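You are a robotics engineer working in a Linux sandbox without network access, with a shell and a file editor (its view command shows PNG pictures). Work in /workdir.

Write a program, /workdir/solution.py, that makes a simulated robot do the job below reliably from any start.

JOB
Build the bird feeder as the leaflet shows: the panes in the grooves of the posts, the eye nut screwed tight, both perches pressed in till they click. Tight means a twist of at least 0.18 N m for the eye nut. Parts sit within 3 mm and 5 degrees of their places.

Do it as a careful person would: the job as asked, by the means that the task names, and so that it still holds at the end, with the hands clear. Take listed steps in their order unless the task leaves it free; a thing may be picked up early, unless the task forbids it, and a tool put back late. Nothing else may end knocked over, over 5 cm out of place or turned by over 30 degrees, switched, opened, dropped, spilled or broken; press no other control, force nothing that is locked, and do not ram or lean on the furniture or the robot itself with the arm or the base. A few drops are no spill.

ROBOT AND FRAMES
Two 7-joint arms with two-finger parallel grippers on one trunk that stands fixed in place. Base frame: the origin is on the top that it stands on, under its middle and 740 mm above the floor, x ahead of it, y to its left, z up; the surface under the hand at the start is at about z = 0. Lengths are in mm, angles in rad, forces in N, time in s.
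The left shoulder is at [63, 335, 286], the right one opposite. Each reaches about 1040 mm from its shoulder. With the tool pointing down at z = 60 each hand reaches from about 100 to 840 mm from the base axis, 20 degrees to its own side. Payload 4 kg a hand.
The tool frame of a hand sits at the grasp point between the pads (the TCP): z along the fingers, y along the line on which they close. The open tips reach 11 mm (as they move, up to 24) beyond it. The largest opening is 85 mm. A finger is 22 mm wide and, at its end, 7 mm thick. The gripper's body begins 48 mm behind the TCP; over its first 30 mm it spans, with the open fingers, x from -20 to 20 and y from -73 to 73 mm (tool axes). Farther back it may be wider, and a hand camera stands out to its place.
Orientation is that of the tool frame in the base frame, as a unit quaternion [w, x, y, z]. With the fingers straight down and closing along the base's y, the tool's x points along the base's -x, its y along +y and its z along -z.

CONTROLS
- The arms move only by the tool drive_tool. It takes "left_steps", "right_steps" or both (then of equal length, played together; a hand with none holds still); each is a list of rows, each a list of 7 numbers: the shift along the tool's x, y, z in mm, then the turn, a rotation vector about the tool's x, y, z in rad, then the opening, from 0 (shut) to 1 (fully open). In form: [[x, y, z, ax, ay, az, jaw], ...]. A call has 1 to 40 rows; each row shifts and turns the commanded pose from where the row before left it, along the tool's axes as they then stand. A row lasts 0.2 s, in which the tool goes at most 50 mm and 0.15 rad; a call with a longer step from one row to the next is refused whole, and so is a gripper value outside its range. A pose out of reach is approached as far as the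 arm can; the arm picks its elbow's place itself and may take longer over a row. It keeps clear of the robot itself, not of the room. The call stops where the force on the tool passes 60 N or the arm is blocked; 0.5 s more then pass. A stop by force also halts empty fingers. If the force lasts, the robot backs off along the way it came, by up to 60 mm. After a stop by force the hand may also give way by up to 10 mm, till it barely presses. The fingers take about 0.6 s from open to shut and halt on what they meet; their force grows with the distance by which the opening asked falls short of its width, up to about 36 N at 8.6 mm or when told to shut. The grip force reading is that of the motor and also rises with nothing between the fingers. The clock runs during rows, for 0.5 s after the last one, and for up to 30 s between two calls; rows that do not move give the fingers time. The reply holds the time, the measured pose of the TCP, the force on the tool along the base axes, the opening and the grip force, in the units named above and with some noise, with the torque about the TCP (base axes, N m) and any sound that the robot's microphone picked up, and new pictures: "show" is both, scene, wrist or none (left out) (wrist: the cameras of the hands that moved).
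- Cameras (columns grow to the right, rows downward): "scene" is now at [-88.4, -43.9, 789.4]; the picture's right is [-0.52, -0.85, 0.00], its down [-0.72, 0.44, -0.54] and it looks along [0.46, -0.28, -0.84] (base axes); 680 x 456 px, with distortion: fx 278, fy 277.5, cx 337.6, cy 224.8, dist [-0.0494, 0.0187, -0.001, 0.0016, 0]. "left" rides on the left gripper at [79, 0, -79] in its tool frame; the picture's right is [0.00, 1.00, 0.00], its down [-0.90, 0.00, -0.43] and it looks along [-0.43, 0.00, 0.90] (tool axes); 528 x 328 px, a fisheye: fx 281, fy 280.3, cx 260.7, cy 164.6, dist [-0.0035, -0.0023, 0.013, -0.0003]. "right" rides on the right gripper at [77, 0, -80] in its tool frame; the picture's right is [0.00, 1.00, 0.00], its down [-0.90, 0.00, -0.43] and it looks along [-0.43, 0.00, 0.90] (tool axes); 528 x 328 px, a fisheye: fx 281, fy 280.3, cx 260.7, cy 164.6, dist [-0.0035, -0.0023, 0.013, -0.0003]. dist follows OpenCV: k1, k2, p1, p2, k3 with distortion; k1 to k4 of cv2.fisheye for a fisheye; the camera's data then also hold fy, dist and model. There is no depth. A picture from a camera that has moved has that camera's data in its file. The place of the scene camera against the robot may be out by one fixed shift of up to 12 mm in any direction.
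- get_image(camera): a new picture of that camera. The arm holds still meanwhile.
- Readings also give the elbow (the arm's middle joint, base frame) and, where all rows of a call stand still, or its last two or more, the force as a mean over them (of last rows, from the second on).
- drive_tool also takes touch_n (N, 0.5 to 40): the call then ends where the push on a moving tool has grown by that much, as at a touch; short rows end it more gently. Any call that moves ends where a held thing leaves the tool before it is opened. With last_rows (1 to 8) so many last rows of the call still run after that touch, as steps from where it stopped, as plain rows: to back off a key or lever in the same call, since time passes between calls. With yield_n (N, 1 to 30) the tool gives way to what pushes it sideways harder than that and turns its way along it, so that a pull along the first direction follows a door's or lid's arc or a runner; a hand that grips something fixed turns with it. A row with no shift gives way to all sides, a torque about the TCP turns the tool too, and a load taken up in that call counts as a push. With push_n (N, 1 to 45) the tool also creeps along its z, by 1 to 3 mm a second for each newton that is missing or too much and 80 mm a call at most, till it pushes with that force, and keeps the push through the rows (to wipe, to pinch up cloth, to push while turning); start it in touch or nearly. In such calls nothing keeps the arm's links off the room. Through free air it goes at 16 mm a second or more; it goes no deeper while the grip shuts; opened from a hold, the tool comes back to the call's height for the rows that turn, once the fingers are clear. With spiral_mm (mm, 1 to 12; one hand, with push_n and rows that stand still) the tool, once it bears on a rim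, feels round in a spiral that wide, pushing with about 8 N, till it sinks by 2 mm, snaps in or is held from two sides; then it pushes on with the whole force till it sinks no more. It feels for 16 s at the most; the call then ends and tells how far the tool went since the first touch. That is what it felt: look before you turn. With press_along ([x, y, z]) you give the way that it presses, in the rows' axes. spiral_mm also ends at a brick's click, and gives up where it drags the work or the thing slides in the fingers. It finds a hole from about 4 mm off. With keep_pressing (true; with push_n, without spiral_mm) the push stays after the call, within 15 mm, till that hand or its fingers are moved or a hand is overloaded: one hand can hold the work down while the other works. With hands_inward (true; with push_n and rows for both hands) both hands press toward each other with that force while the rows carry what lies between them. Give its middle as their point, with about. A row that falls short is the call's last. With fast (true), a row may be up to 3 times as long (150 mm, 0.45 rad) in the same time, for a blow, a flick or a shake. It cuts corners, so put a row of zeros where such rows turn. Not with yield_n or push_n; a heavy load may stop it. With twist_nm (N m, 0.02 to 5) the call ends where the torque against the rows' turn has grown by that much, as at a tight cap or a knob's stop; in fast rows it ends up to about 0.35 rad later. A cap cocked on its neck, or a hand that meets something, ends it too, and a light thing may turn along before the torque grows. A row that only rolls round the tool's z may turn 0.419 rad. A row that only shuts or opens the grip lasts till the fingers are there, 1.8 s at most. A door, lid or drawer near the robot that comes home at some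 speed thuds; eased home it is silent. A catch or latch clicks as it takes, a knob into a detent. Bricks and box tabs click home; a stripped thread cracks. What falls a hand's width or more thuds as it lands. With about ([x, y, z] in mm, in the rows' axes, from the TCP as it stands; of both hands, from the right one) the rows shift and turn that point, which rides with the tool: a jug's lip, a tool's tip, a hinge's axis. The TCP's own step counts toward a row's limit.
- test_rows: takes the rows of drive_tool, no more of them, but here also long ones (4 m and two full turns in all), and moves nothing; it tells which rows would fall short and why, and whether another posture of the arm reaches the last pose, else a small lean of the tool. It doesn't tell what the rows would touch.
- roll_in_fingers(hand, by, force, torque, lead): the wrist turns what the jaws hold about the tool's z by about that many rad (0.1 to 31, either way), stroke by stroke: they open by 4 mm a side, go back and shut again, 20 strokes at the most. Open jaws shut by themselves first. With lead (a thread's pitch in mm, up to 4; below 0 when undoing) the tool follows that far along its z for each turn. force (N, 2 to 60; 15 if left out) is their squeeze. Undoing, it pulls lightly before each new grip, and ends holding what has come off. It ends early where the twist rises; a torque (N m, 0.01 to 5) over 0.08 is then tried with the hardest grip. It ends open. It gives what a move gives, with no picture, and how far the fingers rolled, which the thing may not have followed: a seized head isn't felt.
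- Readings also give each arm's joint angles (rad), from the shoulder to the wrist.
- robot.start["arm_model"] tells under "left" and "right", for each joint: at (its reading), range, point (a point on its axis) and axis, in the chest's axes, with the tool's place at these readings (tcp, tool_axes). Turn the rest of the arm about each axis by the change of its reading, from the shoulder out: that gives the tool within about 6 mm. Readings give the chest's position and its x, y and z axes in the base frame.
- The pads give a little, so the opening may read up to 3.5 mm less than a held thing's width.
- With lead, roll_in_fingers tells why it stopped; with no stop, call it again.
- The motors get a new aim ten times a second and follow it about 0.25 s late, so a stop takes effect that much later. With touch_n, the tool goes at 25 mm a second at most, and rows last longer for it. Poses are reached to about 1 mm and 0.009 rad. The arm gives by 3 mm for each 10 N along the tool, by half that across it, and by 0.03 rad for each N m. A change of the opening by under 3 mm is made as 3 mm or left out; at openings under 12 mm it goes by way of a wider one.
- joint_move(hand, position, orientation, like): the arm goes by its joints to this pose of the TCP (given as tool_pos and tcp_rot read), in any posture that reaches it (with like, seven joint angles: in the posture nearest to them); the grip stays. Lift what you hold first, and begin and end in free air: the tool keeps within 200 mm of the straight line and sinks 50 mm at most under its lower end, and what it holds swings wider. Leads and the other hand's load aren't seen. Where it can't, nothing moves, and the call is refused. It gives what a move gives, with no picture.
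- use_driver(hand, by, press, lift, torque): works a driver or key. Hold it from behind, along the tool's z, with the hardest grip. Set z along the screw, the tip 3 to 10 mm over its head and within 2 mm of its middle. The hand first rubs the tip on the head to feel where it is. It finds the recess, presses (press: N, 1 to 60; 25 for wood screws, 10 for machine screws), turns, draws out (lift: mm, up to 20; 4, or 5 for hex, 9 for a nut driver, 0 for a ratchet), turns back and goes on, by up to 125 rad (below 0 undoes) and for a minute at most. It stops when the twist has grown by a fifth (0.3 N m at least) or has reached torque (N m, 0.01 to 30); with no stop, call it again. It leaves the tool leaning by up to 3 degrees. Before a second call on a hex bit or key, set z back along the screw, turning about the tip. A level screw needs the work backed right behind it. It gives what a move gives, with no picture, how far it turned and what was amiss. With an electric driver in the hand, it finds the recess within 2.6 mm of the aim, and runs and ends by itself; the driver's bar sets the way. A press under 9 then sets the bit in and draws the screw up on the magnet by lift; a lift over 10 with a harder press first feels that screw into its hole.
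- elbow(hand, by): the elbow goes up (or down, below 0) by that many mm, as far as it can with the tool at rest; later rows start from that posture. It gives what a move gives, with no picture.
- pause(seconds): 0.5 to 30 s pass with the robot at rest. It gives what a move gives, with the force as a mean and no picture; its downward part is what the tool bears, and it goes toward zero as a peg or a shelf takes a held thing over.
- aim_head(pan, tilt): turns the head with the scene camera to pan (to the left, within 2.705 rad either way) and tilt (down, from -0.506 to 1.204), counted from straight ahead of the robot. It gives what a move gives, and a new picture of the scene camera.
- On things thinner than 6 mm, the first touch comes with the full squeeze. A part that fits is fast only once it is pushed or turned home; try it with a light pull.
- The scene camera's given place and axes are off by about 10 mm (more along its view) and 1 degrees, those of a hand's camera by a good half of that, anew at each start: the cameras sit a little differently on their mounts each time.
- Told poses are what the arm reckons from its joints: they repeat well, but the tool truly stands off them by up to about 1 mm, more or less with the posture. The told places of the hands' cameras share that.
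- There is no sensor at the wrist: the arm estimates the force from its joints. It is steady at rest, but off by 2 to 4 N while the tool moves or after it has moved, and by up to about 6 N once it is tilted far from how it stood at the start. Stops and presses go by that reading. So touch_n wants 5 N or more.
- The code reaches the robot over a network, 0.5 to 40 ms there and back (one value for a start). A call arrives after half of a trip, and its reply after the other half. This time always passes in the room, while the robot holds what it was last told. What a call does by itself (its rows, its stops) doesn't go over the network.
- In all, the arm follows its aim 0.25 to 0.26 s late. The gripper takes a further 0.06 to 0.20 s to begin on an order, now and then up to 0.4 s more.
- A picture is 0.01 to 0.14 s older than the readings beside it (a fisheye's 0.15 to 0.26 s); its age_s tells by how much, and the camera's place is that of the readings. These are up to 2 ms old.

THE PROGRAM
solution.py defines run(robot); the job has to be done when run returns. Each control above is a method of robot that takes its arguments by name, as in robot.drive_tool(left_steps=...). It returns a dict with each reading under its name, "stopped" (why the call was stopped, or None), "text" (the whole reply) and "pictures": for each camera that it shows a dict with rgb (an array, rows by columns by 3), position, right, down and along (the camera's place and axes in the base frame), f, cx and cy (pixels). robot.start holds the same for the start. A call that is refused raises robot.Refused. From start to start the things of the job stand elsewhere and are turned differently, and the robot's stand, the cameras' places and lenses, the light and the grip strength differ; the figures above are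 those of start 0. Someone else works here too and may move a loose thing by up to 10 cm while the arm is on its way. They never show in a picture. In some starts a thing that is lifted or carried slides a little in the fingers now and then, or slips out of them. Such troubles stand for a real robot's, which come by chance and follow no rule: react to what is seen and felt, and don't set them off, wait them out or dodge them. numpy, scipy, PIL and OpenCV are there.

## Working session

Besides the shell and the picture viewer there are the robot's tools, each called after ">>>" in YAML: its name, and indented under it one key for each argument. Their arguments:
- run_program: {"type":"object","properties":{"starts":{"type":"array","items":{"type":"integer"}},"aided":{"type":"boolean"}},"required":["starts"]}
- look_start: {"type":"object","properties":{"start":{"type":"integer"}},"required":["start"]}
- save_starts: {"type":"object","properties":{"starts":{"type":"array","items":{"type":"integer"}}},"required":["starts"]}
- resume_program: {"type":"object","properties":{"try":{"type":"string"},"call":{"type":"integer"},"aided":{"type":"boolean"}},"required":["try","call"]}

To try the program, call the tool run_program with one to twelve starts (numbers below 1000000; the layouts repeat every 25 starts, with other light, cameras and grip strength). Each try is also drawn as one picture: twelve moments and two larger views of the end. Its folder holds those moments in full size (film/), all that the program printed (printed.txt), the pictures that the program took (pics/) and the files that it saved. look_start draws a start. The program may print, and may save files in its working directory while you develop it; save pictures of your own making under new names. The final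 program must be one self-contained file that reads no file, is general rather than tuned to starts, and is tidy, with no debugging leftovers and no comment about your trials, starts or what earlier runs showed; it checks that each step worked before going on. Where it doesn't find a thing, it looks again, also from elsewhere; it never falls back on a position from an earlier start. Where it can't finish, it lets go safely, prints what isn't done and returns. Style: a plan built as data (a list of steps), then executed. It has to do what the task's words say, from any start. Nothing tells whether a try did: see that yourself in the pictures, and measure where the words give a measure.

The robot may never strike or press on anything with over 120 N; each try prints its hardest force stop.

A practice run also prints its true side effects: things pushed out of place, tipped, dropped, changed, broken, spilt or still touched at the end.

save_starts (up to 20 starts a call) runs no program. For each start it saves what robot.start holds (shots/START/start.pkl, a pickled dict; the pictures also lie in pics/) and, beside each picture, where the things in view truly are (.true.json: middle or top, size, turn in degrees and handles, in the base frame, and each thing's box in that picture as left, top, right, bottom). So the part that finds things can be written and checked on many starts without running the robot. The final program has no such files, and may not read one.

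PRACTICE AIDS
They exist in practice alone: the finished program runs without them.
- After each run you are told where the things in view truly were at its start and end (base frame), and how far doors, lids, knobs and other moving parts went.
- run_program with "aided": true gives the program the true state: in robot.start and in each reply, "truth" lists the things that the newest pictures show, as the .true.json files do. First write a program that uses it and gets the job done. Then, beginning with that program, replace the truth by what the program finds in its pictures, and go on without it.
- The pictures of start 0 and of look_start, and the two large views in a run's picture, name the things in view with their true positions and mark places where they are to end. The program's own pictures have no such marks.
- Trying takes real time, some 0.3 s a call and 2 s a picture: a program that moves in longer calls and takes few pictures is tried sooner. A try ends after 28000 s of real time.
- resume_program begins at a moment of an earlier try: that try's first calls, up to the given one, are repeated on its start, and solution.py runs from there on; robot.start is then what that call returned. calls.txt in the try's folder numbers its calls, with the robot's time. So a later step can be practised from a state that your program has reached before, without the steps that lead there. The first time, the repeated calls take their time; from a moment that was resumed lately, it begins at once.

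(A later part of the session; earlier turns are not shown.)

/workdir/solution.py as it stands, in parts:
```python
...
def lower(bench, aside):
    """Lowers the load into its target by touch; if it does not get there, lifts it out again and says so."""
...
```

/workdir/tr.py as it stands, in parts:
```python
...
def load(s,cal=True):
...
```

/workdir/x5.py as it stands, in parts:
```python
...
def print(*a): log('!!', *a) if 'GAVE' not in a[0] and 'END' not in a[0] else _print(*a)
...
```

```bash
cd /workdir && cat src/55_looking.py; cat src/40_arm.py
```

```text
# ---------------------------------------------------------------- keeping track of the parts

FLAT = (4, 4, 0.7, 0.1, 0.1, 3)
VIEWPOINTS = ((0, 22), (35, 42), (-35, 12), (-20, 50), (20, 28), (-40, 36))     # so far round, and off the plumb line


def views_round(bench, spot, distance):
    """Pictures of a place from three sides, as far as the hand gets there, and with empty fingers out of the way.

    After each search in vain they are taken from elsewhere.
    """
    arm, views = bench.arm, []
    bench.park()
    bearing, (slant, pitch) = heading(np.subtract(spot, arm.shoulder)), VIEWPOINTS[bench.vain % len(VIEWPOINTS)]
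    for yaw in (60, 180, 300)[::1 if arm.posture(arm.pose)[6] < bearing + 180 else -1]:
        tools = [looking(np.array(spot), distance + farther, bearing + yaw + slant + aside, pitch + steeper)
                 for farther in (0, 50, 110) for steeper in (0, 12, -12) for aside in (0, 30, -30)]
        for tool in itertools.islice(filter(bench.fits, tools), 5):
            if bench.route(arm, tool, 14.0):
                bench.travel(tool)
                if bench.load is None and bench.room(tool, FULL_GAP, bench.fixtures(), 20.0) == 20:
                    arm.opening = FULL_GAP
                views.append(arm.picture())
                break
    if not views:
        raise Trouble("the hand cannot get where it would see enough")
    return views


def find_leaflet(bench, views):
    """Whether the pictures show the lower edge of the leaflet, whose pose is then mended."""
    pose, share = fit(LEAFLET_FOOT, bench.leaflet.pose, views, (15, 0, 0, 0, 0, 2), bench.things(bench.leaflet))
    note("leaflet", pose, share)
    if share >= SURE:
        bench.put(bench.leaflet, pose)
    return share >= SURE


def look_over(bench, spot):
    """Pictures of a place from high up. Loose things that are not where they were count as lost."""
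    bench.rise()
    if bench.load is None:
        bench.use(bench.right if spot[1] < 200 else bench.left)
    tall = bool(bench.built(POSTS)) and np.linalg.norm((bench.floor.middle - spot)[:2]) < 130
    views = views_round(bench, (*spot[:2], 70 * tall), 360 + bench.hang())
    if abs(spot[1] - bench.leaflet.middle[1]) < 200:
        find_leaflet(bench, views)
    for part in bench.parts:
        near = np.linalg.norm((part.middle - spot)[:2]) < (130 if part.kind.grips else 270)
        if near and part.seat is None and part is not bench.load and not part.lost:
            part.lost = not confirm(bench, part, views)
    return views


def as_built(bench, part):
    """The kind to look for, and all the other things. The floor is one shape with what is built on it."""
    with_it = bench.built() if part is bench.floor else []
    shape = Shape().add(part.kind.shape, np.eye(4))
    for each in with_it:
        shape.add(each.kind.shape, each.seat)
    return replace(part.kind, shape=shape) if with_it else part.kind, bench.things(part, *with_it)


def trusted(pose, before, views):
    """A fitted pose. One level view tells too little of how far off a thing is, so that stays as it was."""
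    way = views[0].camera[:3, 2]
    return pose if len(views) > 1 or way[2] < -0.3 else shift(*way * (way @ (before - pose)[:3, 3])) @ pose


def confirm(bench, part, views, *trials, enough=SURE):
    """How surely the pictures show a part, whose pose is then mended; 0 if that is not enough.

    Each trial gives a slack, poses to start from and, if they are guessed, True. After a miss, all of them are made.
    """
    kind, others = as_built(bench, part)
    best = (None, 0.0)
    for slack, poses, *guessed in trials or [((3, 1, 1), [part.pose]) if kind.grips else ((4, 0.7, 0.1), [levelled(part.pose)])]:
        if best[1] < QUITE_SURE or part.misses:
            found = recognise(kind, poses, views, slack, others, any(guessed), margin=4.0 * (part.seat is not None))
            best = max(best, found, key=lambda each: each[1])
    pose, sure = best
    note("seen", part, pose, sure, views)
    if sure < enough:
        return 0.0
    part.sure = sure
    bench.put(part, trusted(nearest_turn(kind, pose, part.pose), part.pose, views))
    return sure


def nearest_turn(kind, pose, like):
    """Of all the poses that come to the same as one, that which is most like another."""
    pose = max((pose @ spin for spin in kind.turns), key=lambda each: np.trace(like[:3, :3].T @ each[:3, :3]))
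    return pose @ twist(np.r_[0, 0, 0, untwist(inv(pose) @ like)[3:] * kind.round_about])


def holders(bench, kind, part):
    """The places in the rack that a part of this kind comes in, but for those that others take up."""
    places = {POSTS: [shift(x, y, RACK_TOP - TENON) for x, y in rack_holes()],
              PANES: [shift(x, y, BOARD_TOP) @ turn("z", 90) for x, y in pane_slots()]}.get(kind, [])
    taken = [nearest_turn(kind, other.pose, bench.rack.pose @ turn("z", 90))[:3, 3]
             for other in bench.loose(kind) if other is not part and not other.lost]
    return [place for place in places
            if all(np.linalg.norm((bench.rack.pose @ place)[:3, 3] - other) > 12 for other in taken)]


def free_seats(bench, kind):
    """Those that suit a fallen part best are saved for last: they are near the rack and, for a pane, face it."""
    def ease(seat):
        pose = bench.floor.pose @ seat
        return kind is PANES and abs(pose[1, 1]) > 0.7, -pose[1, 3]

    taken = [nearest_seat(part)[:3, 3] for part in bench.built(kind)]
    seats = sorted((seat for seat in kind.seats if not any(np.allclose(seat[:3, 3], other) for other in taken)), key=ease)
    return [Target(bench.floor, seat, kind.entry, toll=rank * (3.0 if kind.slender else 0.3)) for rank, seat in enumerate(seats)]


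def slot_of(bench, part):
    """Where in the rack's frame a pane stands, taken as upright, if it is in one of the slots."""
    for slot in holders(bench, PANES, part) * (part.kind is PANES):
        off = nearest_turn(PANES, inv(bench.rack.pose @ slot) @ part.pose, UPRIGHT)
        if np.all(np.abs(off[:3, 3]) < (25, 5, 5)) and off[2, 2] > 0.99:
            return slot @ shift(x=off[0, 3])
    return None


def at_feeder(bench, part):
    return np.all(np.abs(apply(inv(bench.floor.pose), part.middle)[:2]) < (150, 105))


def locate(bench, part, views, spot):
    """Whether the pictures of a place show a lost part: in a holder or a seat, standing elsewhere, or fallen.

    What is found faintly, in an unlikely place, at the feeder or after a miss has to bear a closer look.
    """
    (kind, others), last, new = as_built(bench, part), part.pose, part.home is None
    standing = (nearest_turn(kind, pose, last) for pose in guesses(kind, views, others, spot, 220, tumbled=False))
    if not kind.grips:
        return confirm(bench, part, views, ((4, 0.7, 0.1), [levelled(last)]), ((3, 0.3, 0.1), standing))
    likely = [bench.rack.pose @ place @ turn("x", lean) for place in holders(bench, kind, part)
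              for lean in ((-3, 3) if kind is PANES else (0,))]
    likely += [] if new else [last] + [target.pose for target in free_seats(bench, kind)]
    likely = [pose for pose in likely if np.linalg.norm(pose[:2, 3] - spot[:2]) < 220]
    likely = [((1.5, 1, 1), likely)] + [((3, 2, 0.5), standing, True)] * new

    def fallen(pictures, middle, radius):
        return (3, 3, 3), guesses(kind, pictures, others, middle, radius, tumbled=True), True

    for trials in (likely, [fallen(views, spot, 200)]):
        sure = confirm(bench, part, views, *trials, enough=FAINT)
        if sure >= QUITE_SURE and trials is likely and not (part.misses or at_feeder(bench, part)):
            return True
        if sure:
            close = views_round(bench, part.middle, 190 + bench.hang())
            if confirm(bench, part, close, ((2, 2, 2), [part.pose]), fallen(close, part.middle, 60)):
                return True
    part.pose, part.lost = last, True
    return False


def find_parts(bench, *kinds):
    """Looks for the lost parts of some kinds, or of all: first where they are likeliest, then all along the table.

    Other lost parts are only sought in the pictures that this takes. One that stays hidden waits for the rest of its kind.
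    """
    looks, tried = [], []

    def needed(part):
        return not kinds or part.kind in (FLOORS, *kinds)

    def look_at(spot):
        spot = np.clip(spot, (430, -700, 0), (620, 300, 0))
        if all(np.linalg.norm(spot - seen) > 50 for _, seen in looks):
            looks.append((look_over(bench, spot), spot))
        return min(looks, key=lambda look: np.linalg.norm(look[1] - spot))

    while lost := [part for part in bench.parts if part.lost and part not in tried]:
        part = max(lost, key=needed)
        tried.append(part)
        spots = [part.middle] + sorted((LEFT, MIDDLE, RIGHT), key=lambda spot: abs(spot[1] - part.middle[1]))
        searched = []
        for views, spot in map(look_at, spots) if needed(part) else list(looks):
            if views not in searched and locate(bench, part, views, spot):
                if part.home is None:
                    part.home = part.pose
                break
            searched.append(views)
    missing = [part for part in bench.parts if part.lost and needed(part)]
    bench.vain = (bench.vain + 1) * bool(missing)
    for part in missing:
        if bench.vain < 4 or all(other.lost for other in bench.loose(part.kind)):
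            raise Trouble(f"the {part.kind.name} is not to be seen")


def calibrate(bench):
    """Finds the floor, and from views of it all round, where the right hand's camera truly sits."""
    arm, floor, slack = bench.arm, bench.floor, (10, 10, 0.1, 0.05, 0.05, 4)
    bench.rise()
    views, poses = views_round(bench, (*floor.pose[:2, 3], 0), 360), []
    for view in views:
        rough = guesses(FLOORS, [view], bench.things(floor), floor.pose[:3, 3], 250, tumbled=False)
        pose, sure = recognise(FLOORS, rough, [view], (5, 8, 0.5), bench.things(floor))
        poses += [nearest_turn(FLOORS, pose, np.eye(4))] if sure >= SURE else []
    if poses:
        floor.pose = levelled(np.mean(poses, axis=0))
    if len(poses) < max(len(views), 2) or apart(FLOORS, poses[0], poses[-1]) > 45:
        bench.vain += 1
        raise Trouble("the floor is not clearly seen")
    bench.put(floor, fit_mount(FLOOR, floor.pose, views, slack, bench.things(floor), poses)[0])

    def beside_rod(yaw):
        return shift(*floor.pose[:3, 3]) @ turn("z", yaw) @ upright((45, 0, 125), 0)

    yaws = (50, 140, 230, 320)[::1 if arm.posture(arm.pose)[6] < 180 else -1]
    bench.travel(raised(beside_rod(yaws[0]), 120))
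    for last, yaw in zip((None, yaws[0]) + yaws[:-1], yaws[:1] + yaws):
        if last is not None:
            arm.follow([beside_rod(each) for each in np.linspace(last, yaw, 13)] if last != yaw
                       else arm.between(arm.aim, beside_rod(yaw)))
        views.append(arm.picture())
        if fit(FLOOR, floor.pose, views[-1:], (2, 2, 2, 0.5, 0.5, 1), bench.things(floor))[1] < 0.7:
            raise Trouble("the floor has moved")
    pose, share = fit_mount(FLOOR, floor.pose, views, slack, bench.things(floor), [floor.pose] * len(views))
    note("mount", arm.mount[:3], np.degrees(arm.mount[3:]), share)
    if share < 0.8:
        raise Trouble("the views of the floor do not agree")
    bench.put(floor, pose)
    if not find_leaflet(bench, views):
        bench.vain += 1
        raise Trouble("the leaflet is not to be seen")
    bench.leaflet.home = bench.leaflet.pose


def calibrate_left(bench):
    """Finds where the left hand's camera truly sits, from views of the plain board and the parts on it."""
    find_parts(bench)
    arm, board, shape = bench.use(bench.left), bench.board, Shape()
    parts = [part for part in bench.parts if part.kind in (BOARDS, CONES, ROOFS, NUTS, PERCHES)]
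    for part in parts:
        shape.add(part.kind.shape, inv(board.pose) @ part.pose)
    views, others = views_round(bench, board.middle, 230), bench.things(*parts)
    seen = [fit(shape, board.pose, [view], (9, 9, 9, 0.8, 0.8, 0.8), others)[0] for view in views]
    share = fit_mount(shape, board.pose, views, (1, 1, 0.5, 0.1, 0.1, 0.3), others, seen)[1]
    note("mount", len(views), arm.mount[:3], np.degrees(arm.mount[3:]), share)
    if share < 0.6:
        arm.mount[:] = 0
        for part in parts:
            part.lost = True
        raise Trouble("the views of the board do not agree")


def sight(bench, base):
    """New pictures of the floor or a board, whose pose is mended unless the load hides it. The left camera joins in
    if it is watching: it learns its own place from the feeder."""
    views = [bench.arm.picture()]
    kind, others = as_built(bench, base)
    shape, pose = kind.shape, base.pose
    if len(views[0].outline(shape, pose, others)[0]) >= 12:
        pose, share = fit(shape, levelled(pose), views, FLAT, others)
        note("seen", base, pose, share, views)
        if share < SURE:
            base.lost = True
            raise Trouble(f"the {kind.name} is not where it was")
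        pose = trusted(pose, base.pose, views)
        bench.put(base, pose)
    if bench.watching and base is bench.floor:
        view, others = bench.left.picture(), others + [(hand(bench.arm.gap), bench.arm.pose)]
        for slack in ((2, 2, 2, 0.3, 0.3, 0.3), (6, 6, 6, 0.6, 0.6, 0.6)):
            seen, share = fit(shape, pose, [view], slack, others, pivot=shift(*apply(pose, (0, 0, 70))))
            note("side", view.n, share, untwist(inv(pose) @ seen)[:3])
            if share >= 0.7:
                view.mount = untwist(inv(view.told) @ pose @ inv(seen) @ view.camera)
                return views + [view]
    return views


def gauge_posts(bench, views):
    """Mends how the posts lean in their sockets: nearly as they did, or hardly at all."""
    for post in bench.built(POSTS):
        others = bench.things(post) + [(hand(bench.arm.gap), bench.arm.pose)]
        starts = [blend(bench.floor.pose @ nearest_seat(post), post.pose, share) for share in (0.8, 0.0)]
        found = [fit(POST, start, views, (0.1, 0.1, 0.2, 1.2, 1.2, 0.7), others, start @ shift(z=TENON)) for start in starts]
        pose, share = max(found, key=lambda each: support(POST, each[0], views, others))
        bench.put(post, pose if share >= FAINT else starts[0])
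        if len(views[0].outline(POST, pose, others)[0]) >= 30:
            post.sure = share
    note("leans", [lean_of(post) for post in bench.built(POSTS)], min(post.sure for post in bench.built(POSTS)))


def gauge_rails(bench, views):
    """Mends the floor's pose by its own edges alone: the roof, which shows far more, has some play on the posts."""
    floor, roofs = bench.floor, [(roof, roof.pose) for roof in bench.built(ROOFS)]
    pose, share = fit(FLOOR, floor.pose, views, (0.3, 0.8, 0.1, 0.1, 0.1, 0.6), bench.things(floor))
    note("rails", share, untwist(inv(floor.pose) @ pose) * (1, 1, 1, 57, 57, 57))
    for part, where in [(floor, pose), *roofs] * bool(share >= SURE):
        bench.put(part, where)


def nearest_seat(part):
    """The seat that a built part is meant to have."""
    return min(part.kind.seats, key=lambda seat: np.linalg.norm(seat[:3, 3] - part.seat[:3, 3]))


def lean_of(post):
    """How far the top of a post stands off its place, along the floor's x and y."""
    return (apply(post.seat, (0, 0, POST_LENGTH)) - apply(nearest_seat(post), (0, 0, POST_LENGTH)))[:2]


def sight_from_above(bench, spot):
    """Looks down on a place at the feeder: from over the rod or, if that is out of reach, with the arm stretched out."""
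    arm = bench.arm
    yaw, outward = arm.posture(arm.pose)[6], heading(spot - arm.shoulder) + 180
    tools = [shift(*spot[:2]) @ turn("z", yaw + more) @ upright((23, 0, height), 0)
             for height in (CLEAR_HEIGHT, CLEAR_HEIGHT + 40) for more in (0, 30, -30, 70, -70)]
    tools += [looking(spot, far, outward + more, pitch) for pitch in (0, -15, -30) for far in (230, 290) for more in (0, -35, 35)]
    bench.travel(next(filter(bench.fits, tools), tools[0]))
    return sight(bench, bench.floor)


# ---------------------------------------------------------------- the arms

class Trouble(Exception):
    """A step did not go as planned."""
    weight = 1


class Blocked(Trouble):
    """A hand met something on its way."""
    weight = 4


class Dropped(Trouble):
    """What the hand held has left it."""


FULL_GAP, UPPER_ARM, FOREARM, WRIST_TO_TCP = 85.0, 421.0, 314.0, 309.5
USUAL_POSTURE = [0.0, 0.6, 0.0, 1.2, 0.0, 1.4, 0.0]
GIVE = np.array([0.15, 0.15, 0.3])      # mm for each N along the tool's axes
CAMERA = shift(78, 0, -80) @ turn("y", -25.5) @ turn("z", 90)


def upright(place, yaw):
    """The tool pointing down; at yaw 0 its camera is on the robot's side."""
    return shift(*place) @ turn("z", yaw) @ DOWN


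def looking(target, distance, yaw, pitch):
    """The tool's pose for a view of a point, along a heading and so far off the plumb line."""
    camera = turn("z", yaw) @ turn("y", 25.5 - pitch) @ DOWN @ CAMERA
    camera[:3, 3] = target - distance * camera[:3, 2]
    return camera @ inv(CAMERA)


class Arm:
    """Rows count from the pose last asked for, which the arm only comes near: the aim keeps track of it."""

    def __init__(self, robot, side, sounds):
        self.robot, self.side, self.sounds = robot, side, sounds
        self.shoulder = np.array([60.0, 330.0 if side == "left" else -330.0, 286.0])
        self.parked = upright((440, 480, 330) if side == "left" else (400, -600, 330), 180)
        self.mount, self.first_pictures, self.cast = np.zeros(6), [], None
        self.read(robot.start)
        self.aim, self.landings = self.pose, 1
        self.opening = min(self.gap, FULL_GAP)

    def read(self, reply):
        w, x, y, z = reply[f"{self.side}_tcp_rot"]
        self.pose = shift(*reply[f"{self.side}_tool_pos"])
        self.pose[:3, :3] = Rotation.from_quat([x, y, z, w]).as_matrix()
        self.gap = reply[f"{self.side}_finger_gap"]
        self.force = np.array(reply[f"{self.side}_wrist_force"])
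        self.moment = np.array(reply[f"{self.side}_moment"])
        self.sounds += [line for line in reply["text"].splitlines() if line.startswith("heard")]
        self.reply = reply
        return reply

    def links(self, tool):
        """The upper arm and the forearm for a pose, with the elbow as high as it goes."""
        span = tool[:3, 3] - WRIST_TO_TCP * tool[:3, 2] - self.shoulder
        length, way = np.linalg.norm(span), unit(span)
        ahead = (length ** 2 + UPPER_ARM ** 2 - FOREARM ** 2) / (2 * length)
        upper = way * ahead + unit(UP - way * way[2]) * np.sqrt(max(UPPER_ARM ** 2 - ahead ** 2, 0))
        return upper, span - upper

    def strain(self, tool):
        """How near a pose is to the limits of the arm: 1 is at a limit. The right upper arm has to clear the leaflet."""
        along, (upper, forearm) = tool[:3, 2], self.links(tool)
        length, slope = np.linalg.norm(upper + forearm), heading(upper[::2])
        bend, roll = angle_between(forearm, along), angle_between(np.cross(along, forearm), tool[:3, 1])
        return max((length - 500) / 228, (450 - length) / 170, (bend - 75) / 38, (45 - bend) / 33, roll / 168,
                   (48 - slope) / 25 * (self.side == "right"))

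    def posture(self, tool):
        """Place, lean and yaw, with the yaw counted so that the wrist never turns through its stop."""
        along = tool[:3, 2]
        lean = unit(np.cross(along, UP)) * np.radians(angle_between(-UP, along))
        bearing = heading(tool[:3, 3] - WRIST_TO_TCP * along - self.shoulder)
        yaw = heading(-(twist(np.r_[0, 0, 0, -lean]) @ tool)[:3, 0])
        return np.r_[tool[:3, 3], lean, bearing + (yaw - bearing) % 360]

    def between(self, a, b, step=40.0, swing=8.0):
        """The poses from a to b, in steps of so many mm and degrees at the most."""
        a, b = self.posture(a), self.posture(b)
        change = b - a
        turned = np.degrees(np.linalg.norm(change[3:6])) + abs(change[6])
        count = int(max(np.linalg.norm(change[:3]) / step, turned / swing)) + 1
        return [twist(p[:6]) @ turn("z", p[6]) @ DOWN for p in a + np.outer(np.arange(1, count + 1) / count, change)]

    def play(self, rows, **options):
        """Plays rows of steps with the present opening; returns why they stopped, if they did."""
        for first in range(0, len(rows), 40):
            batch = [[*map(float, row), float(self.opening / FULL_GAP)] for row in rows[first:first + 40]]
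            try:
                stopped = self.read(self.robot.drive_tool(**{f"{self.side}_steps": batch}, **options))["stopped"]
            except self.robot.Refused as refusal:
                raise Trouble(f"a move was refused ({refusal})") from refusal
            for row in batch:
                self.aim = self.aim @ twist(row)
            if stopped or "push_n" in options or self.error(self.aim) > 4:
                push = options.get("push_n", 0) * (not stopped) * np.array(options.get("press_along", UP))
                self.aim, self.landings = self.pose @ shift(*push * GIVE), int(not push.any())
            elif np.any(rows):
                self.landings += 1
                self.aim = blend(self.aim, self.pose, max(1 / self.landings, 0.2))
            if stopped and "left the tool" in stopped:
                raise Dropped("the part slipped out of the fingers")
            if stopped:
                return stopped
        return None

    def follow(self, poses, **options):
        return self.play([untwist(inv(a) @ b) for a, b in zip([self.aim] + poses, poses)], **options)

    def path(self, goals, step):
        """Poses that go through the goals in straight lines, coming to rest at each."""
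        poses = [self.aim]
        for goal in goals:
            poses += self.between(poses[-1], goal, step) + [goal]
        return poses[1:]

    def move(self, *goals, step=45.0, **options):
        return self.follow(self.path(goals, step), **options)

    def settle(self, goal):
        """If the hand is a little off the goal of its last move, it is given time, and then sent on by what is missing."""
        for waited in (False, True):
            if 1.5 < self.error(goal) < 15:
                self.aim, self.landings = (self.pose, 1) if waited else (self.aim, self.landings)
                note("settle", waited, (self.pose - goal)[:3, 3])
                if stopped := self.move(goal, touch_n=6):
                    return stopped
        return None

    def press(self, force, way=0 * UP, **options):
        """Creeps down till the hand pushes with this force, and keeps that up on a way across."""
        rows, axes = int(np.linalg.norm(way) / 3) + 3, self.pose[:3, :3]
        return self.play([np.r_[way @ axes / rows, 0, 0, 0]] * rows, push_n=force, press_along=(-UP @ axes).tolist(), **options)

    def lift(self, height):
        """Goes straight up. After a press, the first part of the way only takes the load off the arm."""
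        goal = self.pose[2, 3] + height
        for _ in range(8):
            if goal - self.pose[2, 3] > 2.5:
                self.move(raised(self.aim, goal - self.pose[2, 3]), step=4.0)
                self.aim, self.landings = self.pose, 1

    def lift_elbow(self):
        sag = self.shoulder[2] + self.links(self.pose)[0][2] - self.reply[f"{self.side}_elbow"][2]
        if sag > 8:
            self.read(self.robot.elbow(hand=self.side, by=float(sag)))
            note("elbow", sag, self.shoulder[2] + self.links(self.pose)[0][2] - self.reply[f"{self.side}_elbow"][2], self.pose, self.aim)
            self.aim, self.landings = self.pose, 0

    def unwind(self):
        """In free air, takes the arm by its joints to its usual posture: where it is or, failing that, where it parks."""
        for goal in (self.pose, raised(self.parked, 40)):
            x, y, z, w = Rotation.from_matrix(goal[:3, :3]).as_quat().tolist()
            try:
                self.read(self.robot.joint_move(hand=self.side, position=goal[:3, 3].tolist(),
                                                orientation=[w, x, y, z], like=USUAL_POSTURE))
            except self.robot.Refused as refusal:
                note("refused", str(refusal))
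                continue
            note("unwound", self.pose, self.reply[f"{self.side}_joint angles"])
            self.aim, self.landings = self.pose, 0
            return

    def error(self, goal):
        return np.linalg.norm(goal[:3, 3] - self.pose[:3, 3])

    def grip(self, opening):
        self.opening = opening
        self.play(np.zeros((1, 6)))

    def picture(self):
        self.play(np.zeros((1, 6)), show="wrist")
        picture = self.reply["pictures"][self.side]
        if len(self.first_pictures) < 3:
            self.first_pictures.append(picture)
            self.cast = table_tone(self.first_pictures)
        return View(picture, self.pose, self.gap, self.mount, self.cast)
```

```bash
cd /workdir && cat > t70.py <<'E'
import json,glob,sys,numpy as np
np.set_printoptions(precision=1,suppress=True)
def tool(p):
    j=json.load(open(p)); R=np.array([j['right'],j['down'],j['along']]).T
    return np.array(j['position'])+R@np.array([0.24,35.14,105.14]), np.degrees(np.arctan2(R[1,0],R[0,0]))
for d in sorted(glob.glob('runs/%s*'%sys.argv[1])):
    out=[]
    for p in sorted(glob.glob(d+'/pics/*_right.json')):
        t,y=tool(p); n=int(p.split('/')[-1][:3])
        if 250<t[2]<262 and n>240: out.append('%d %s %.0f'%(n,t,y))
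    print(d[-3:],' | '.join(out))
E
python t70.py 062; python t70.py 059; python t70.py 058; grep -n "^HOVER\|HOVER =\|HOVER,\|EYE_LEVEL\b.*=\|ROD_TOP.*=" src/*.py | head
```

```text
222 272 [ 526.7 -189.7  256. ] -155
223 283 [ 507.8 -184.6  256.9] -153
224 288 [ 524.2 -211.9  256.5] -152
225 282 [ 518.9 -181.9  256. ] -155
226 277 [ 540.9 -230.5  256. ] -145
227 316 [ 511.2 -214.6  256.6] -152
228 271 [ 510.9 -196.5  256.4] -144
229 350 [ 505.3 -218.2  256.3] -135
230 282 [ 533.6 -203.4  257.2] -148
231 371 [ 515.8 -220.6  256.6] -143 | 377 [ 517.5 -222.4  255.2] -143 | 379 [ 521.  -228.   255.4] -144 | 384 [ 521.3 -227.8  255.3] -144 | 389 [ 519.9 -227.4  255.2] -144 | 394 [ 520.  -227.1  254.7] -144 | 415 [ 518.7 -225.9  256.9] -144 | 417 [ 523.3 -231.2  255.9] -144 | 422 [ 522.9 -230.6  255. ] -144 | 427 [ 524.5 -233.8  254.9] -144 | 429 [ 523.7 -237.   255.4] -144 | 434 [ 523.8 -237.5  255.9] -144 | 440 [ 524.1 -237.   256.1] -143 | 460 [ 522.7 -236.2  256.2] -143
232 281 [ 547.1 -227.2  256.8] -145
233 274 [ 513.1 -251.   255.2] -154
210 272 [ 538.9 -209.9  256. ] -136
211 280 [ 511.9 -219.4  255.9] -147
212 296 [ 540.3 -230.1  256.8] -137
213 318 [ 525.  -217.   258.3] -166
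214 278 [ 505.9 -190.2  256.7] -151
215 296 [ 518.8 -231.5  255.8] -142
216 329 [ 513.2 -219.   257.4] -148
217 274 [ 527.7 -230.1  257.7] -139
218 268 [ 522.3 -248.2  256.4] -152
219 267 [ 526.  -245.5  257.4] -141
220 263 [ 506.5 -268.   256.1] -140
221 302 [ 513.9 -242.9  256. ] -156
200 340 [ 519.6 -182.   258.2] -155
201 291 [ 542.6 -229.5  257. ] -146
202 274 [ 511.2 -214.7  257.8] -151
203 339 [ 511.1 -195.2  256.4] -144
204 268 [ 506.7 -216.3  257.1] -135
205 311 [ 533.6 -201.4  256.5] -147
206 284 [ 518.1 -220.8  255.8] -143
207 278 [ 548.7 -229.9  256.5] -144
208 295 [ 574.  -704.6  256.9] -126 | 389 [ 577.3 -705.8  256. ] -126 | 544 [ 510.9 -250.   256.3] -154
209 270 [ 528.2 -225.   256.7] -149
src/20_parts.py:5:DECK, RAIL_TOP, WALL_TOP, ROD_TOP, ROD_RADIUS = 18.0, 33.0, 30.0, 201.0, 3.0
src/20_parts.py:34:    shape.solid(circle(ROD_RADIUS, DECK, 8), circle(ROD_RADIUS, ROD_TOP, 8), skin=4)
src/25_kinds.py:93:    seats=[shift(z=DECK)], play=(2.5, 2.5, 2.5, 4, 4, 180), entry=ROD_TOP - DECK, slides=120)
src/25_kinds.py:136:    entry=ROD_TOP - NUT_AT, gropes=(1.5, 0.4))
src/50_bench.py:8:CLEAR_HEIGHT, SWING_HEIGHT, GOOD_ROOM, HOVER = 240.0, 310.0, 6.0, 15.0
src/50_bench.py:10:EYE_LEVEL = 239.5               # the hand's height for turning it
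```

```bash
cd /workdir && head -50 runs/062_start231/calls.txt | paste - - - - -; wc -l runs/062_start231/calls.txt; tail -3 runs/062_start231/calls.txt; awk '{print $4}' runs/062_start231/calls.txt | sort | uniq -c; sed -n 300,360p runs/062_start231/calls.txt | paste - - - - -; cat devtail.py | head -120
```

```text
1 5.4 s drive_tool	2 8.3 s drive_tool	3 9.1 s drive_tool	4 13.1 s drive_tool	5 13.9 s drive_tool
6 18.0 s drive_tool	7 18.7 s drive_tool	8 21.9 s drive_tool	9 22.6 s drive_tool	10 24.0 s drive_tool
11 24.7 s drive_tool	12 27.9 s drive_tool	13 28.6 s drive_tool	14 31.8 s drive_tool	15 32.5 s drive_tool
16 35.7 s drive_tool	17 36.4 s drive_tool	18 38.6 s drive_tool	19 41.3 s drive_tool	20 42.0 s drive_tool
21 46.1 s drive_tool	22 46.8 s drive_tool	23 50.9 s drive_tool	24 51.6 s drive_tool	25 61.1 s drive_tool
26 61.9 s drive_tool	27 65.9 s drive_tool	28 66.7 s drive_tool	29 70.7 s drive_tool	30 71.5 s drive_tool
31 85.0 s drive_tool	32 88.5 s drive_tool	33 89.2 s drive_tool	34 93.5 s drive_tool	35 94.2 s drive_tool
36 98.5 s drive_tool	37 99.2 s drive_tool	38 102.1 s drive_tool	39 107.2 s drive_tool	40 111.8 s drive_tool
41 112.5 s drive_tool	42 116.3 s drive_tool	43 117.8 s drive_tool	44 119.4 s drive_tool	45 120.5 s drive_tool
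46 122.1 s drive_tool	47 123.2 s drive_tool	48 125.4 s drive_tool	49 127.7 s drive_tool	50 128.8 s drive_tool
587 runs/062_start231/calls.txt
585 1194.2 s drive_tool
586 1195.7 s drive_tool
587 1198.7 s drive_tool
    584 drive_tool
      3 elbow
300 637.6 s drive_tool	301 638.5 s drive_tool	302 641.6 s drive_tool	303 642.4 s drive_tool	304 643.9 s drive_tool
305 645.5 s drive_tool	306 646.6 s drive_tool	307 648.1 s drive_tool	308 652.7 s drive_tool	309 653.5 s drive_tool
310 655.2 s drive_tool	311 657.5 s drive_tool	312 660.7 s drive_tool	313 662.9 s drive_tool	314 663.9 s drive_tool
315 665.2 s drive_tool	316 666.2 s drive_tool	317 667.0 s drive_tool	318 668.3 s drive_tool	319 672.2 s drive_tool
320 673.0 s drive_tool	321 674.5 s drive_tool	322 676.1 s drive_tool	323 677.2 s drive_tool	324 678.7 s drive_tool
325 684.2 s drive_tool	326 685.0 s drive_tool	327 686.5 s drive_tool	328 687.7 s drive_tool	329 688.7 s drive_tool
330 689.8 s drive_tool	331 690.5 s drive_tool	332 692.0 s drive_tool	333 692.7 s drive_tool	334 694.3 s drive_tool
335 695.7 s drive_tool	336 696.6 s drive_tool	337 697.7 s drive_tool	338 698.4 s drive_tool	339 700.0 s drive_tool
340 701.2 s drive_tool	341 702.1 s drive_tool	342 703.2 s drive_tool	343 704.0 s drive_tool	344 705.5 s drive_tool
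345 706.7 s drive_tool	346 707.7 s drive_tool	347 708.8 s drive_tool	348 709.5 s drive_tool	349 711.1 s drive_tool
350 712.2 s drive_tool	351 713.2 s drive_tool	352 717.5 s drive_tool	353 718.4 s drive_tool	354 719.1 s drive_tool
355 721.0 s drive_tool	356 721.8 s drive_tool	357 723.2 s drive_tool	358 725.0 s drive_tool	359 726.1 s drive_tool
360 727.4 s drive_tool				


# ---- DEV
import pickle, time as _time, builtins, traceback
DEV = dict(n=0, calls=0, truth=None, t=0, step=0)
np.set_printoptions(precision=2, suppress=True, linewidth=200)
_LOG = open('log.txt', 'w')
def log(*a): builtins.print(*a, file=_LOG, flush=True)
def print(*a, last=[None]):
    log('!!', *a)
    if a != last[0]: builtins.print(*a)
    last[0] = a
def ps(T): return '%s %s' % (T[:3, 3].round(2), Rotation.from_matrix(T[:3, :3]).as_euler('xyz', degrees=True).round(1))
def note(what, *a):
    if what == "grip" and (a[0] == 0 or len(a) < 4): return
    if what in ("seen", "held"):
        part, pose, share, views = a[:4]
        if pose is None: return log('   %s %s: none' % (what, part.kind.name))
        d = untwist(inv(part.pose) @ nearest_turn(part.kind, pose, part.pose))
        return log('   %s %s v%s %.2f moved %s %s -> %s' % (what, part.kind.name, [v.n for v in views], share, d[:3], np.degrees(d[3:]).round(1), ps(pose)), *np.round(a[4:], 1))
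    log('  ', what, *[ps(x) if getattr(x, 'shape', 0) == (4, 4) else np.array(x).round(1).tolist() if isinstance(x, list) else round(x, 2) if isinstance(x, float) else x for x in a])
class Spy:
    def __init__(s, r): s._r = r; s.start = r.start; s.Refused = r.Refused
    def __getattr__(s, k):
        f = getattr(s._r, k)
        def g(**kw):
            o = f(**kw); DEV['calls'] += 1; DEV['t'] = o.get('t', DEV.get('t'))
            if o.get('truth'): DEV['truth'] = o['truth']
            x = [l for l in o['text'].split('\n') if any(w in l.lower() for w in ('sound', 'heard', 'click', 'thud', 'stop', 'short')) and 'so far' not in l]
            sd = 'left' if 'left_steps' in kw else 'right'
            x = ['touch %s f %s m %s' % (o[sd + '_tool_pos'], o[sd + '_wrist_force'], o[sd + '_moment']) + l[:l.find(':')].replace('stopped in', '') + ' gave' * ('gave' in l) if 'changed by as much as was asked' in l else l for l in x]
            if DEV.get('verbose'): log('      <%d>' % DEV['calls'], k, {a: b for a, b in kw.items() if 'steps' not in a}, len(kw.get(sd + '_steps', [])), o[sd + '_tool_pos'], o[sd + '_wrist_force'], o[sd + '_moment'], o[sd + '_joint angles'], o['stopped'])
            J = o.get(sd + '_joint angles')
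            if J and (J[1] < 0.0 or J[5] < -0.6 or max(abs(J[0]), abs(J[2]), abs(J[4])) > 1.9): x.append('ODD %s %s %s' % (sd, np.round(J, 1).tolist(), o[sd + '_tool_pos']))
            if x: log('      [%d t%.0f]' % (DEV['calls'], DEV['t']), ' | '.join(x))
            return o
        return g
_picture = Arm.picture
def _pic(self):
    v = _picture(self); v.n = DEV['n']; DEV['n'] += 1
    pickle.dump(dict(pic=self.reply['pictures'][self.side], tool=v.tool, gap=v.gap, mount=self.mount.copy(), cast=self.cast, truth=self.reply.get('truth'), call=DEV['calls'], side=self.side, state=state(DEV['bench'])), open('v%03d.pkl' % v.n, 'wb'))
    return v
Arm.picture = _pic
DEVSTATE
def run(robot):
    robot = Spy(robot); bench = DEV['bench'] = Bench(robot)
    first = 0
    if STATE is not None:
        s = pickle.loads(STATE); restore(bench, s); first = s['step']; DEV.update(calls=s['calls'], n=s['n'])
    try:
        for i, step in list(enumerate(PLAN))[first:LAST]:
            DEV['step'] = i
            log('STEP', i, step[0], 'after call', DEV['calls'], 't', DEV.get('t'), 'cpu %.0f' % _time.process_time())
            pickle.dump(dict(state=state(bench)), open('s%02d.pkl' % i, 'wb'))
            if not carry_out(bench, *step):
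                print('GAVE UP at', i, step[0]); bench.arm.picture()
                if not (DEV.get('goon') and i in (5, 13, 15) and not bench.load): break
        else:
            DEV['step'] = i + 1; pickle.dump(dict(state=state(bench)), open('s%02d.pkl' % (i + 1), 'wb')); print('END after call', DEV['calls'], 'cpu %.0f' % _time.process_time())
        if LAST is None:
            carry_out(bench, "set down what the hand holds", empty_hand); carry_out(bench, "take the hands away", withdraw)
    except Exception:
        log(traceback.format_exc()); builtins.print('CRASH', traceback.format_exc()[-600:])
```

```bash
cd /workdir && cat > z1.py <<'E'
import numpy as np
def run(robot):
    def show(tag, r):
        print(tag, r['right_tool_pos'], r['right_tcp_rot'], r['right_wrist_force'], r['right_moment'], r['right_finger_gap'], r['stopped'])
    def truth():
        r = robot.drive_tool(right_steps=[[0]*7], show='wrist')
        for t in r.get('truth') or []:
            s = str(t)
            if any(w in s[:60].lower() for w in ('nut', 'roof', 'floor')):
                print('    ', {k: v for k, v in t.items() if k not in ('box', 'handles', 'boxes')})
    show('start', robot.start)
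    truth()
    for k in range(3):
        r = robot.drive_tool(right_steps=[[0, 0, 11/8, 0, 0, 0, 0]]*8 + [[0]*7], touch_n=6)
        show('touch', r); print(r['text'][:600] if k == 0 else '')
        truth()
        z = r['right_tool_pos'][2]
        r = robot.drive_tool(right_steps=[[0, 0, -(256 - z)/2, 0, 0, 0, 0]]*2 + [[0]*7])
        show('lift', r)
        truth()
        r = robot.drive_tool(right_steps=[[0, 0, 5.5, 0, 0, 0, 0]]*2 + [[0]*7])
        show('down', r)
E
cp z1.py solution.py
```

```text
(no output)
```

>>> resume_program:
  try: "062_start231"
  call: 327
  aided: true

```text
start 231: the program ran to its end; ended at 702 s after 16 calls; force stops 0; side effects: bf eye is still touched; picture: runs/063_start231/film.png
truly, at the start (base frame, mm): bird feeder floor middle [517.0, -220.0, 101.0], turned 97.0 degrees; seed cone middle [637.0, -17.0, 28.0], turned 88.0 degrees; grooved post middle [619.0, -568.0, 76.0], turned 88.0 degrees; feeder pane middle [423.0, -401.0, 58.0], turned 88.0 degrees; grooved post middle [621.0, -503.0, 76.0], turned 88.0 degrees; feeder pane middle [418.0, -525.0, 58.0], turned 88.0 degrees; grooved post middle [624.0, -439.0, 76.0], turned 178.0 degrees; feeder pane middle [522.0, -405.0, 58.0], turned 88.0 degrees; grooved post middle [627.0, -374.0, 76.0], turned -2.0 degrees; feeder pane middle [518.0, -529.0, 58.0], turned 88.0 degrees; feeder roof middle [477.0, 119.0, 42.0], turned 88.0 degrees; eye nut middle [502.0, -22.0, 27.0], turned 88.0 degrees; round perch middle [607.0, 120.0, 21.0], turned 88.0 degrees; round perch middle [657.0, 118.0, 21.0], turned 88.0 degrees; cream parts board middle [535.0, 77.0, 11.0], turned 88.0 degrees; cream parts board middle [518.0, -467.0, 13.0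], turned 88.0 degrees
truly, at the end (base frame, mm): bird feeder floor middle [516.0, -221.0, 101.0], turned 98.0 degrees; seed cone middle [516.0, -221.0, 38.0], turned 90.0 degrees; grooved post middle [477.0, -272.0, 68.0], turned 8.0 degrees; feeder pane middle [471.0, -227.0, 80.0], turned -83.0 degrees; grooved post middle [568.0, -260.0, 68.0], turned 97.0 degrees; feeder pane middle [523.0, -266.0, 80.0], turned -173.0 degrees; grooved post middle [465.0, -181.0, 68.0], turned -82.0 degrees; feeder pane middle [562.0, -215.0, 80.0], turned -82.0 degrees; grooved post middle [556.0, -169.0, 68.0], turned -173.0 degrees; feeder pane middle [510.0, -175.0, 80.0], turned -172.0 degrees; feeder roof middle [515.0, -220.0, 161.0], turned 98.0 degrees; eye nut middle [516.0, -221.0, 220.0], turned -53.0 degrees; round perch middle [607.0, 120.0, 21.0], turned 88.0 degrees; round perch middle [657.0, 118.0, 21.0], turned 88.0 degrees; leaflet middle [249.0, -236.0, 133.0], turned 90.0 degrees; cream parts board middle [518.0, -467.0, 13.0], turned 88.0 degrees
n the row's line, as far along as the tool got

     {'name': 'bird feeder floor', 'centre': [516.0, -222.0, 101.0], 'size': [150.0, 244.0, 201.0], 'yaw': 97.0, 'tilt': 0, 'foot_top_z': [0.0, 201.0]}
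     {'name': 'feeder roof', 'centre': [516.0, -221.0, 161.0], 'size': [164.0, 164.0, 68.0], 'yaw': 97.0, 'tilt': 0, 'foot_top_z': [127.0, 195.0]}
     {'name': 'eye nut', 'centre': [516.0, -222.0, 220.0], 'size': [28.0, 20.0, 39.0], 'yaw': -53.0, 'tilt': 0, 'foot_top_z': [201.0, 239.0]}
lift [516.5, -222.0, 256.3] [0.001, 0.896, -0.445, 0.004] [-0.3, -0.9, 0.6] [0.23, -0.11, -0.18] 5.6 None
     {'name': 'bird feeder floor', 'centre': [516.0, -222.0, 101.0], 'size': [150.0, 244.0, 201.0], 'yaw': 97.0, 'tilt': 0, 'foot_top_z': [0.0, 201.0]}
     {'name': 'feeder roof', 'centre': [516.0, -221.0, 161.0], 'size': [164.0, 164.0, 68.0], 'yaw': 98.0, 'tilt': 0, 'foot_top_z': [127.0, 195.0]}
     {'name': 'eye nut', 'centre': [517.0, -222.0, 231.0], 'size': [28.0, 20.0, 39.0], 'yaw': -53.0, 'tilt': 0, 'foot_top_z': [212.0, 251.0]}
down [516.5, -221.7, 244.5] [0.002, 0.896, -0.445, 0.005] [-0.7, -0.3, 0.7] [0.15, -0.34, -0.07] 5.6 None
touch [516.5, -221.7, 244.5] [0.002, 0.896, -0.445, 0.004] [-0.5, -0.3, 0.7] [0.14, -0.34, -0.08] 5.6 stopped in row 4 (right hand): the force on the tool changed by as much as was asked; the commanded pose now lies on the row's line, as far along as the tool got

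     {'name': 'bird feeder floor', 'centre': [517.0, -221.0, 101.0], 'size': [150.0, 244.0, 201.0], 'yaw': 98.0, 'tilt': 0, 'foot_top_z': [0.0, 201.0]}
     {'name': 'feeder roof', 'centre': [517.0, -221.0, 161.0], 'size': [164.0, 164.0, 68.0], 'yaw': 98.0, 'tilt': 0, 'foot_top_z': [127.0, 195.0]}
     {'name': 'eye nut', 'centre': [517.0, -221.0, 220.0], 'size': [28.0, 20.0, 39.0], 'yaw': -53.0, 'tilt': 0, 'foot_top_z': [201.0, 239.0]}
lift [516.8, -221.8, 256.4] [-0.001, 0.896, -0.445, 0.002] [0.7, -1.4, -0.5] [0.17, 0.03, -0.15] 5.6 None
     {'name': 'bird feeder floor', 'centre': [516.0, -220.0, 101.0], 'size': [150.0, 244.0, 201.0], 'yaw': 98.0, 'tilt': 0, 'foot_top_z': [0.0, 201.0]}
     {'name': 'feeder roof', 'centre': [515.0, -220.0, 161.0], 'size': [164.0, 164.0, 68.0], 'yaw': 98.0, 'tilt': 0, 'foot_top_z': [127.0, 195.0]}
     {'name': 'eye nut', 'centre': [517.0, -221.0, 231.0], 'size': [28.0, 20.0, 39.0], 'yaw': -53.0, 'tilt': 1, 'foot_top_z': [212.0, 251.0]}
down [516.5, -221.9, 244.6] [-0.001, 0.896, -0.445, 0.0] [0.6, -2.0, -1.4] [0.32, -0.03, -0.24] 5.6 None
```

```bash
cd /workdir && cp old/final_ctx15a.py solution.py
```

```text
(no output)
```

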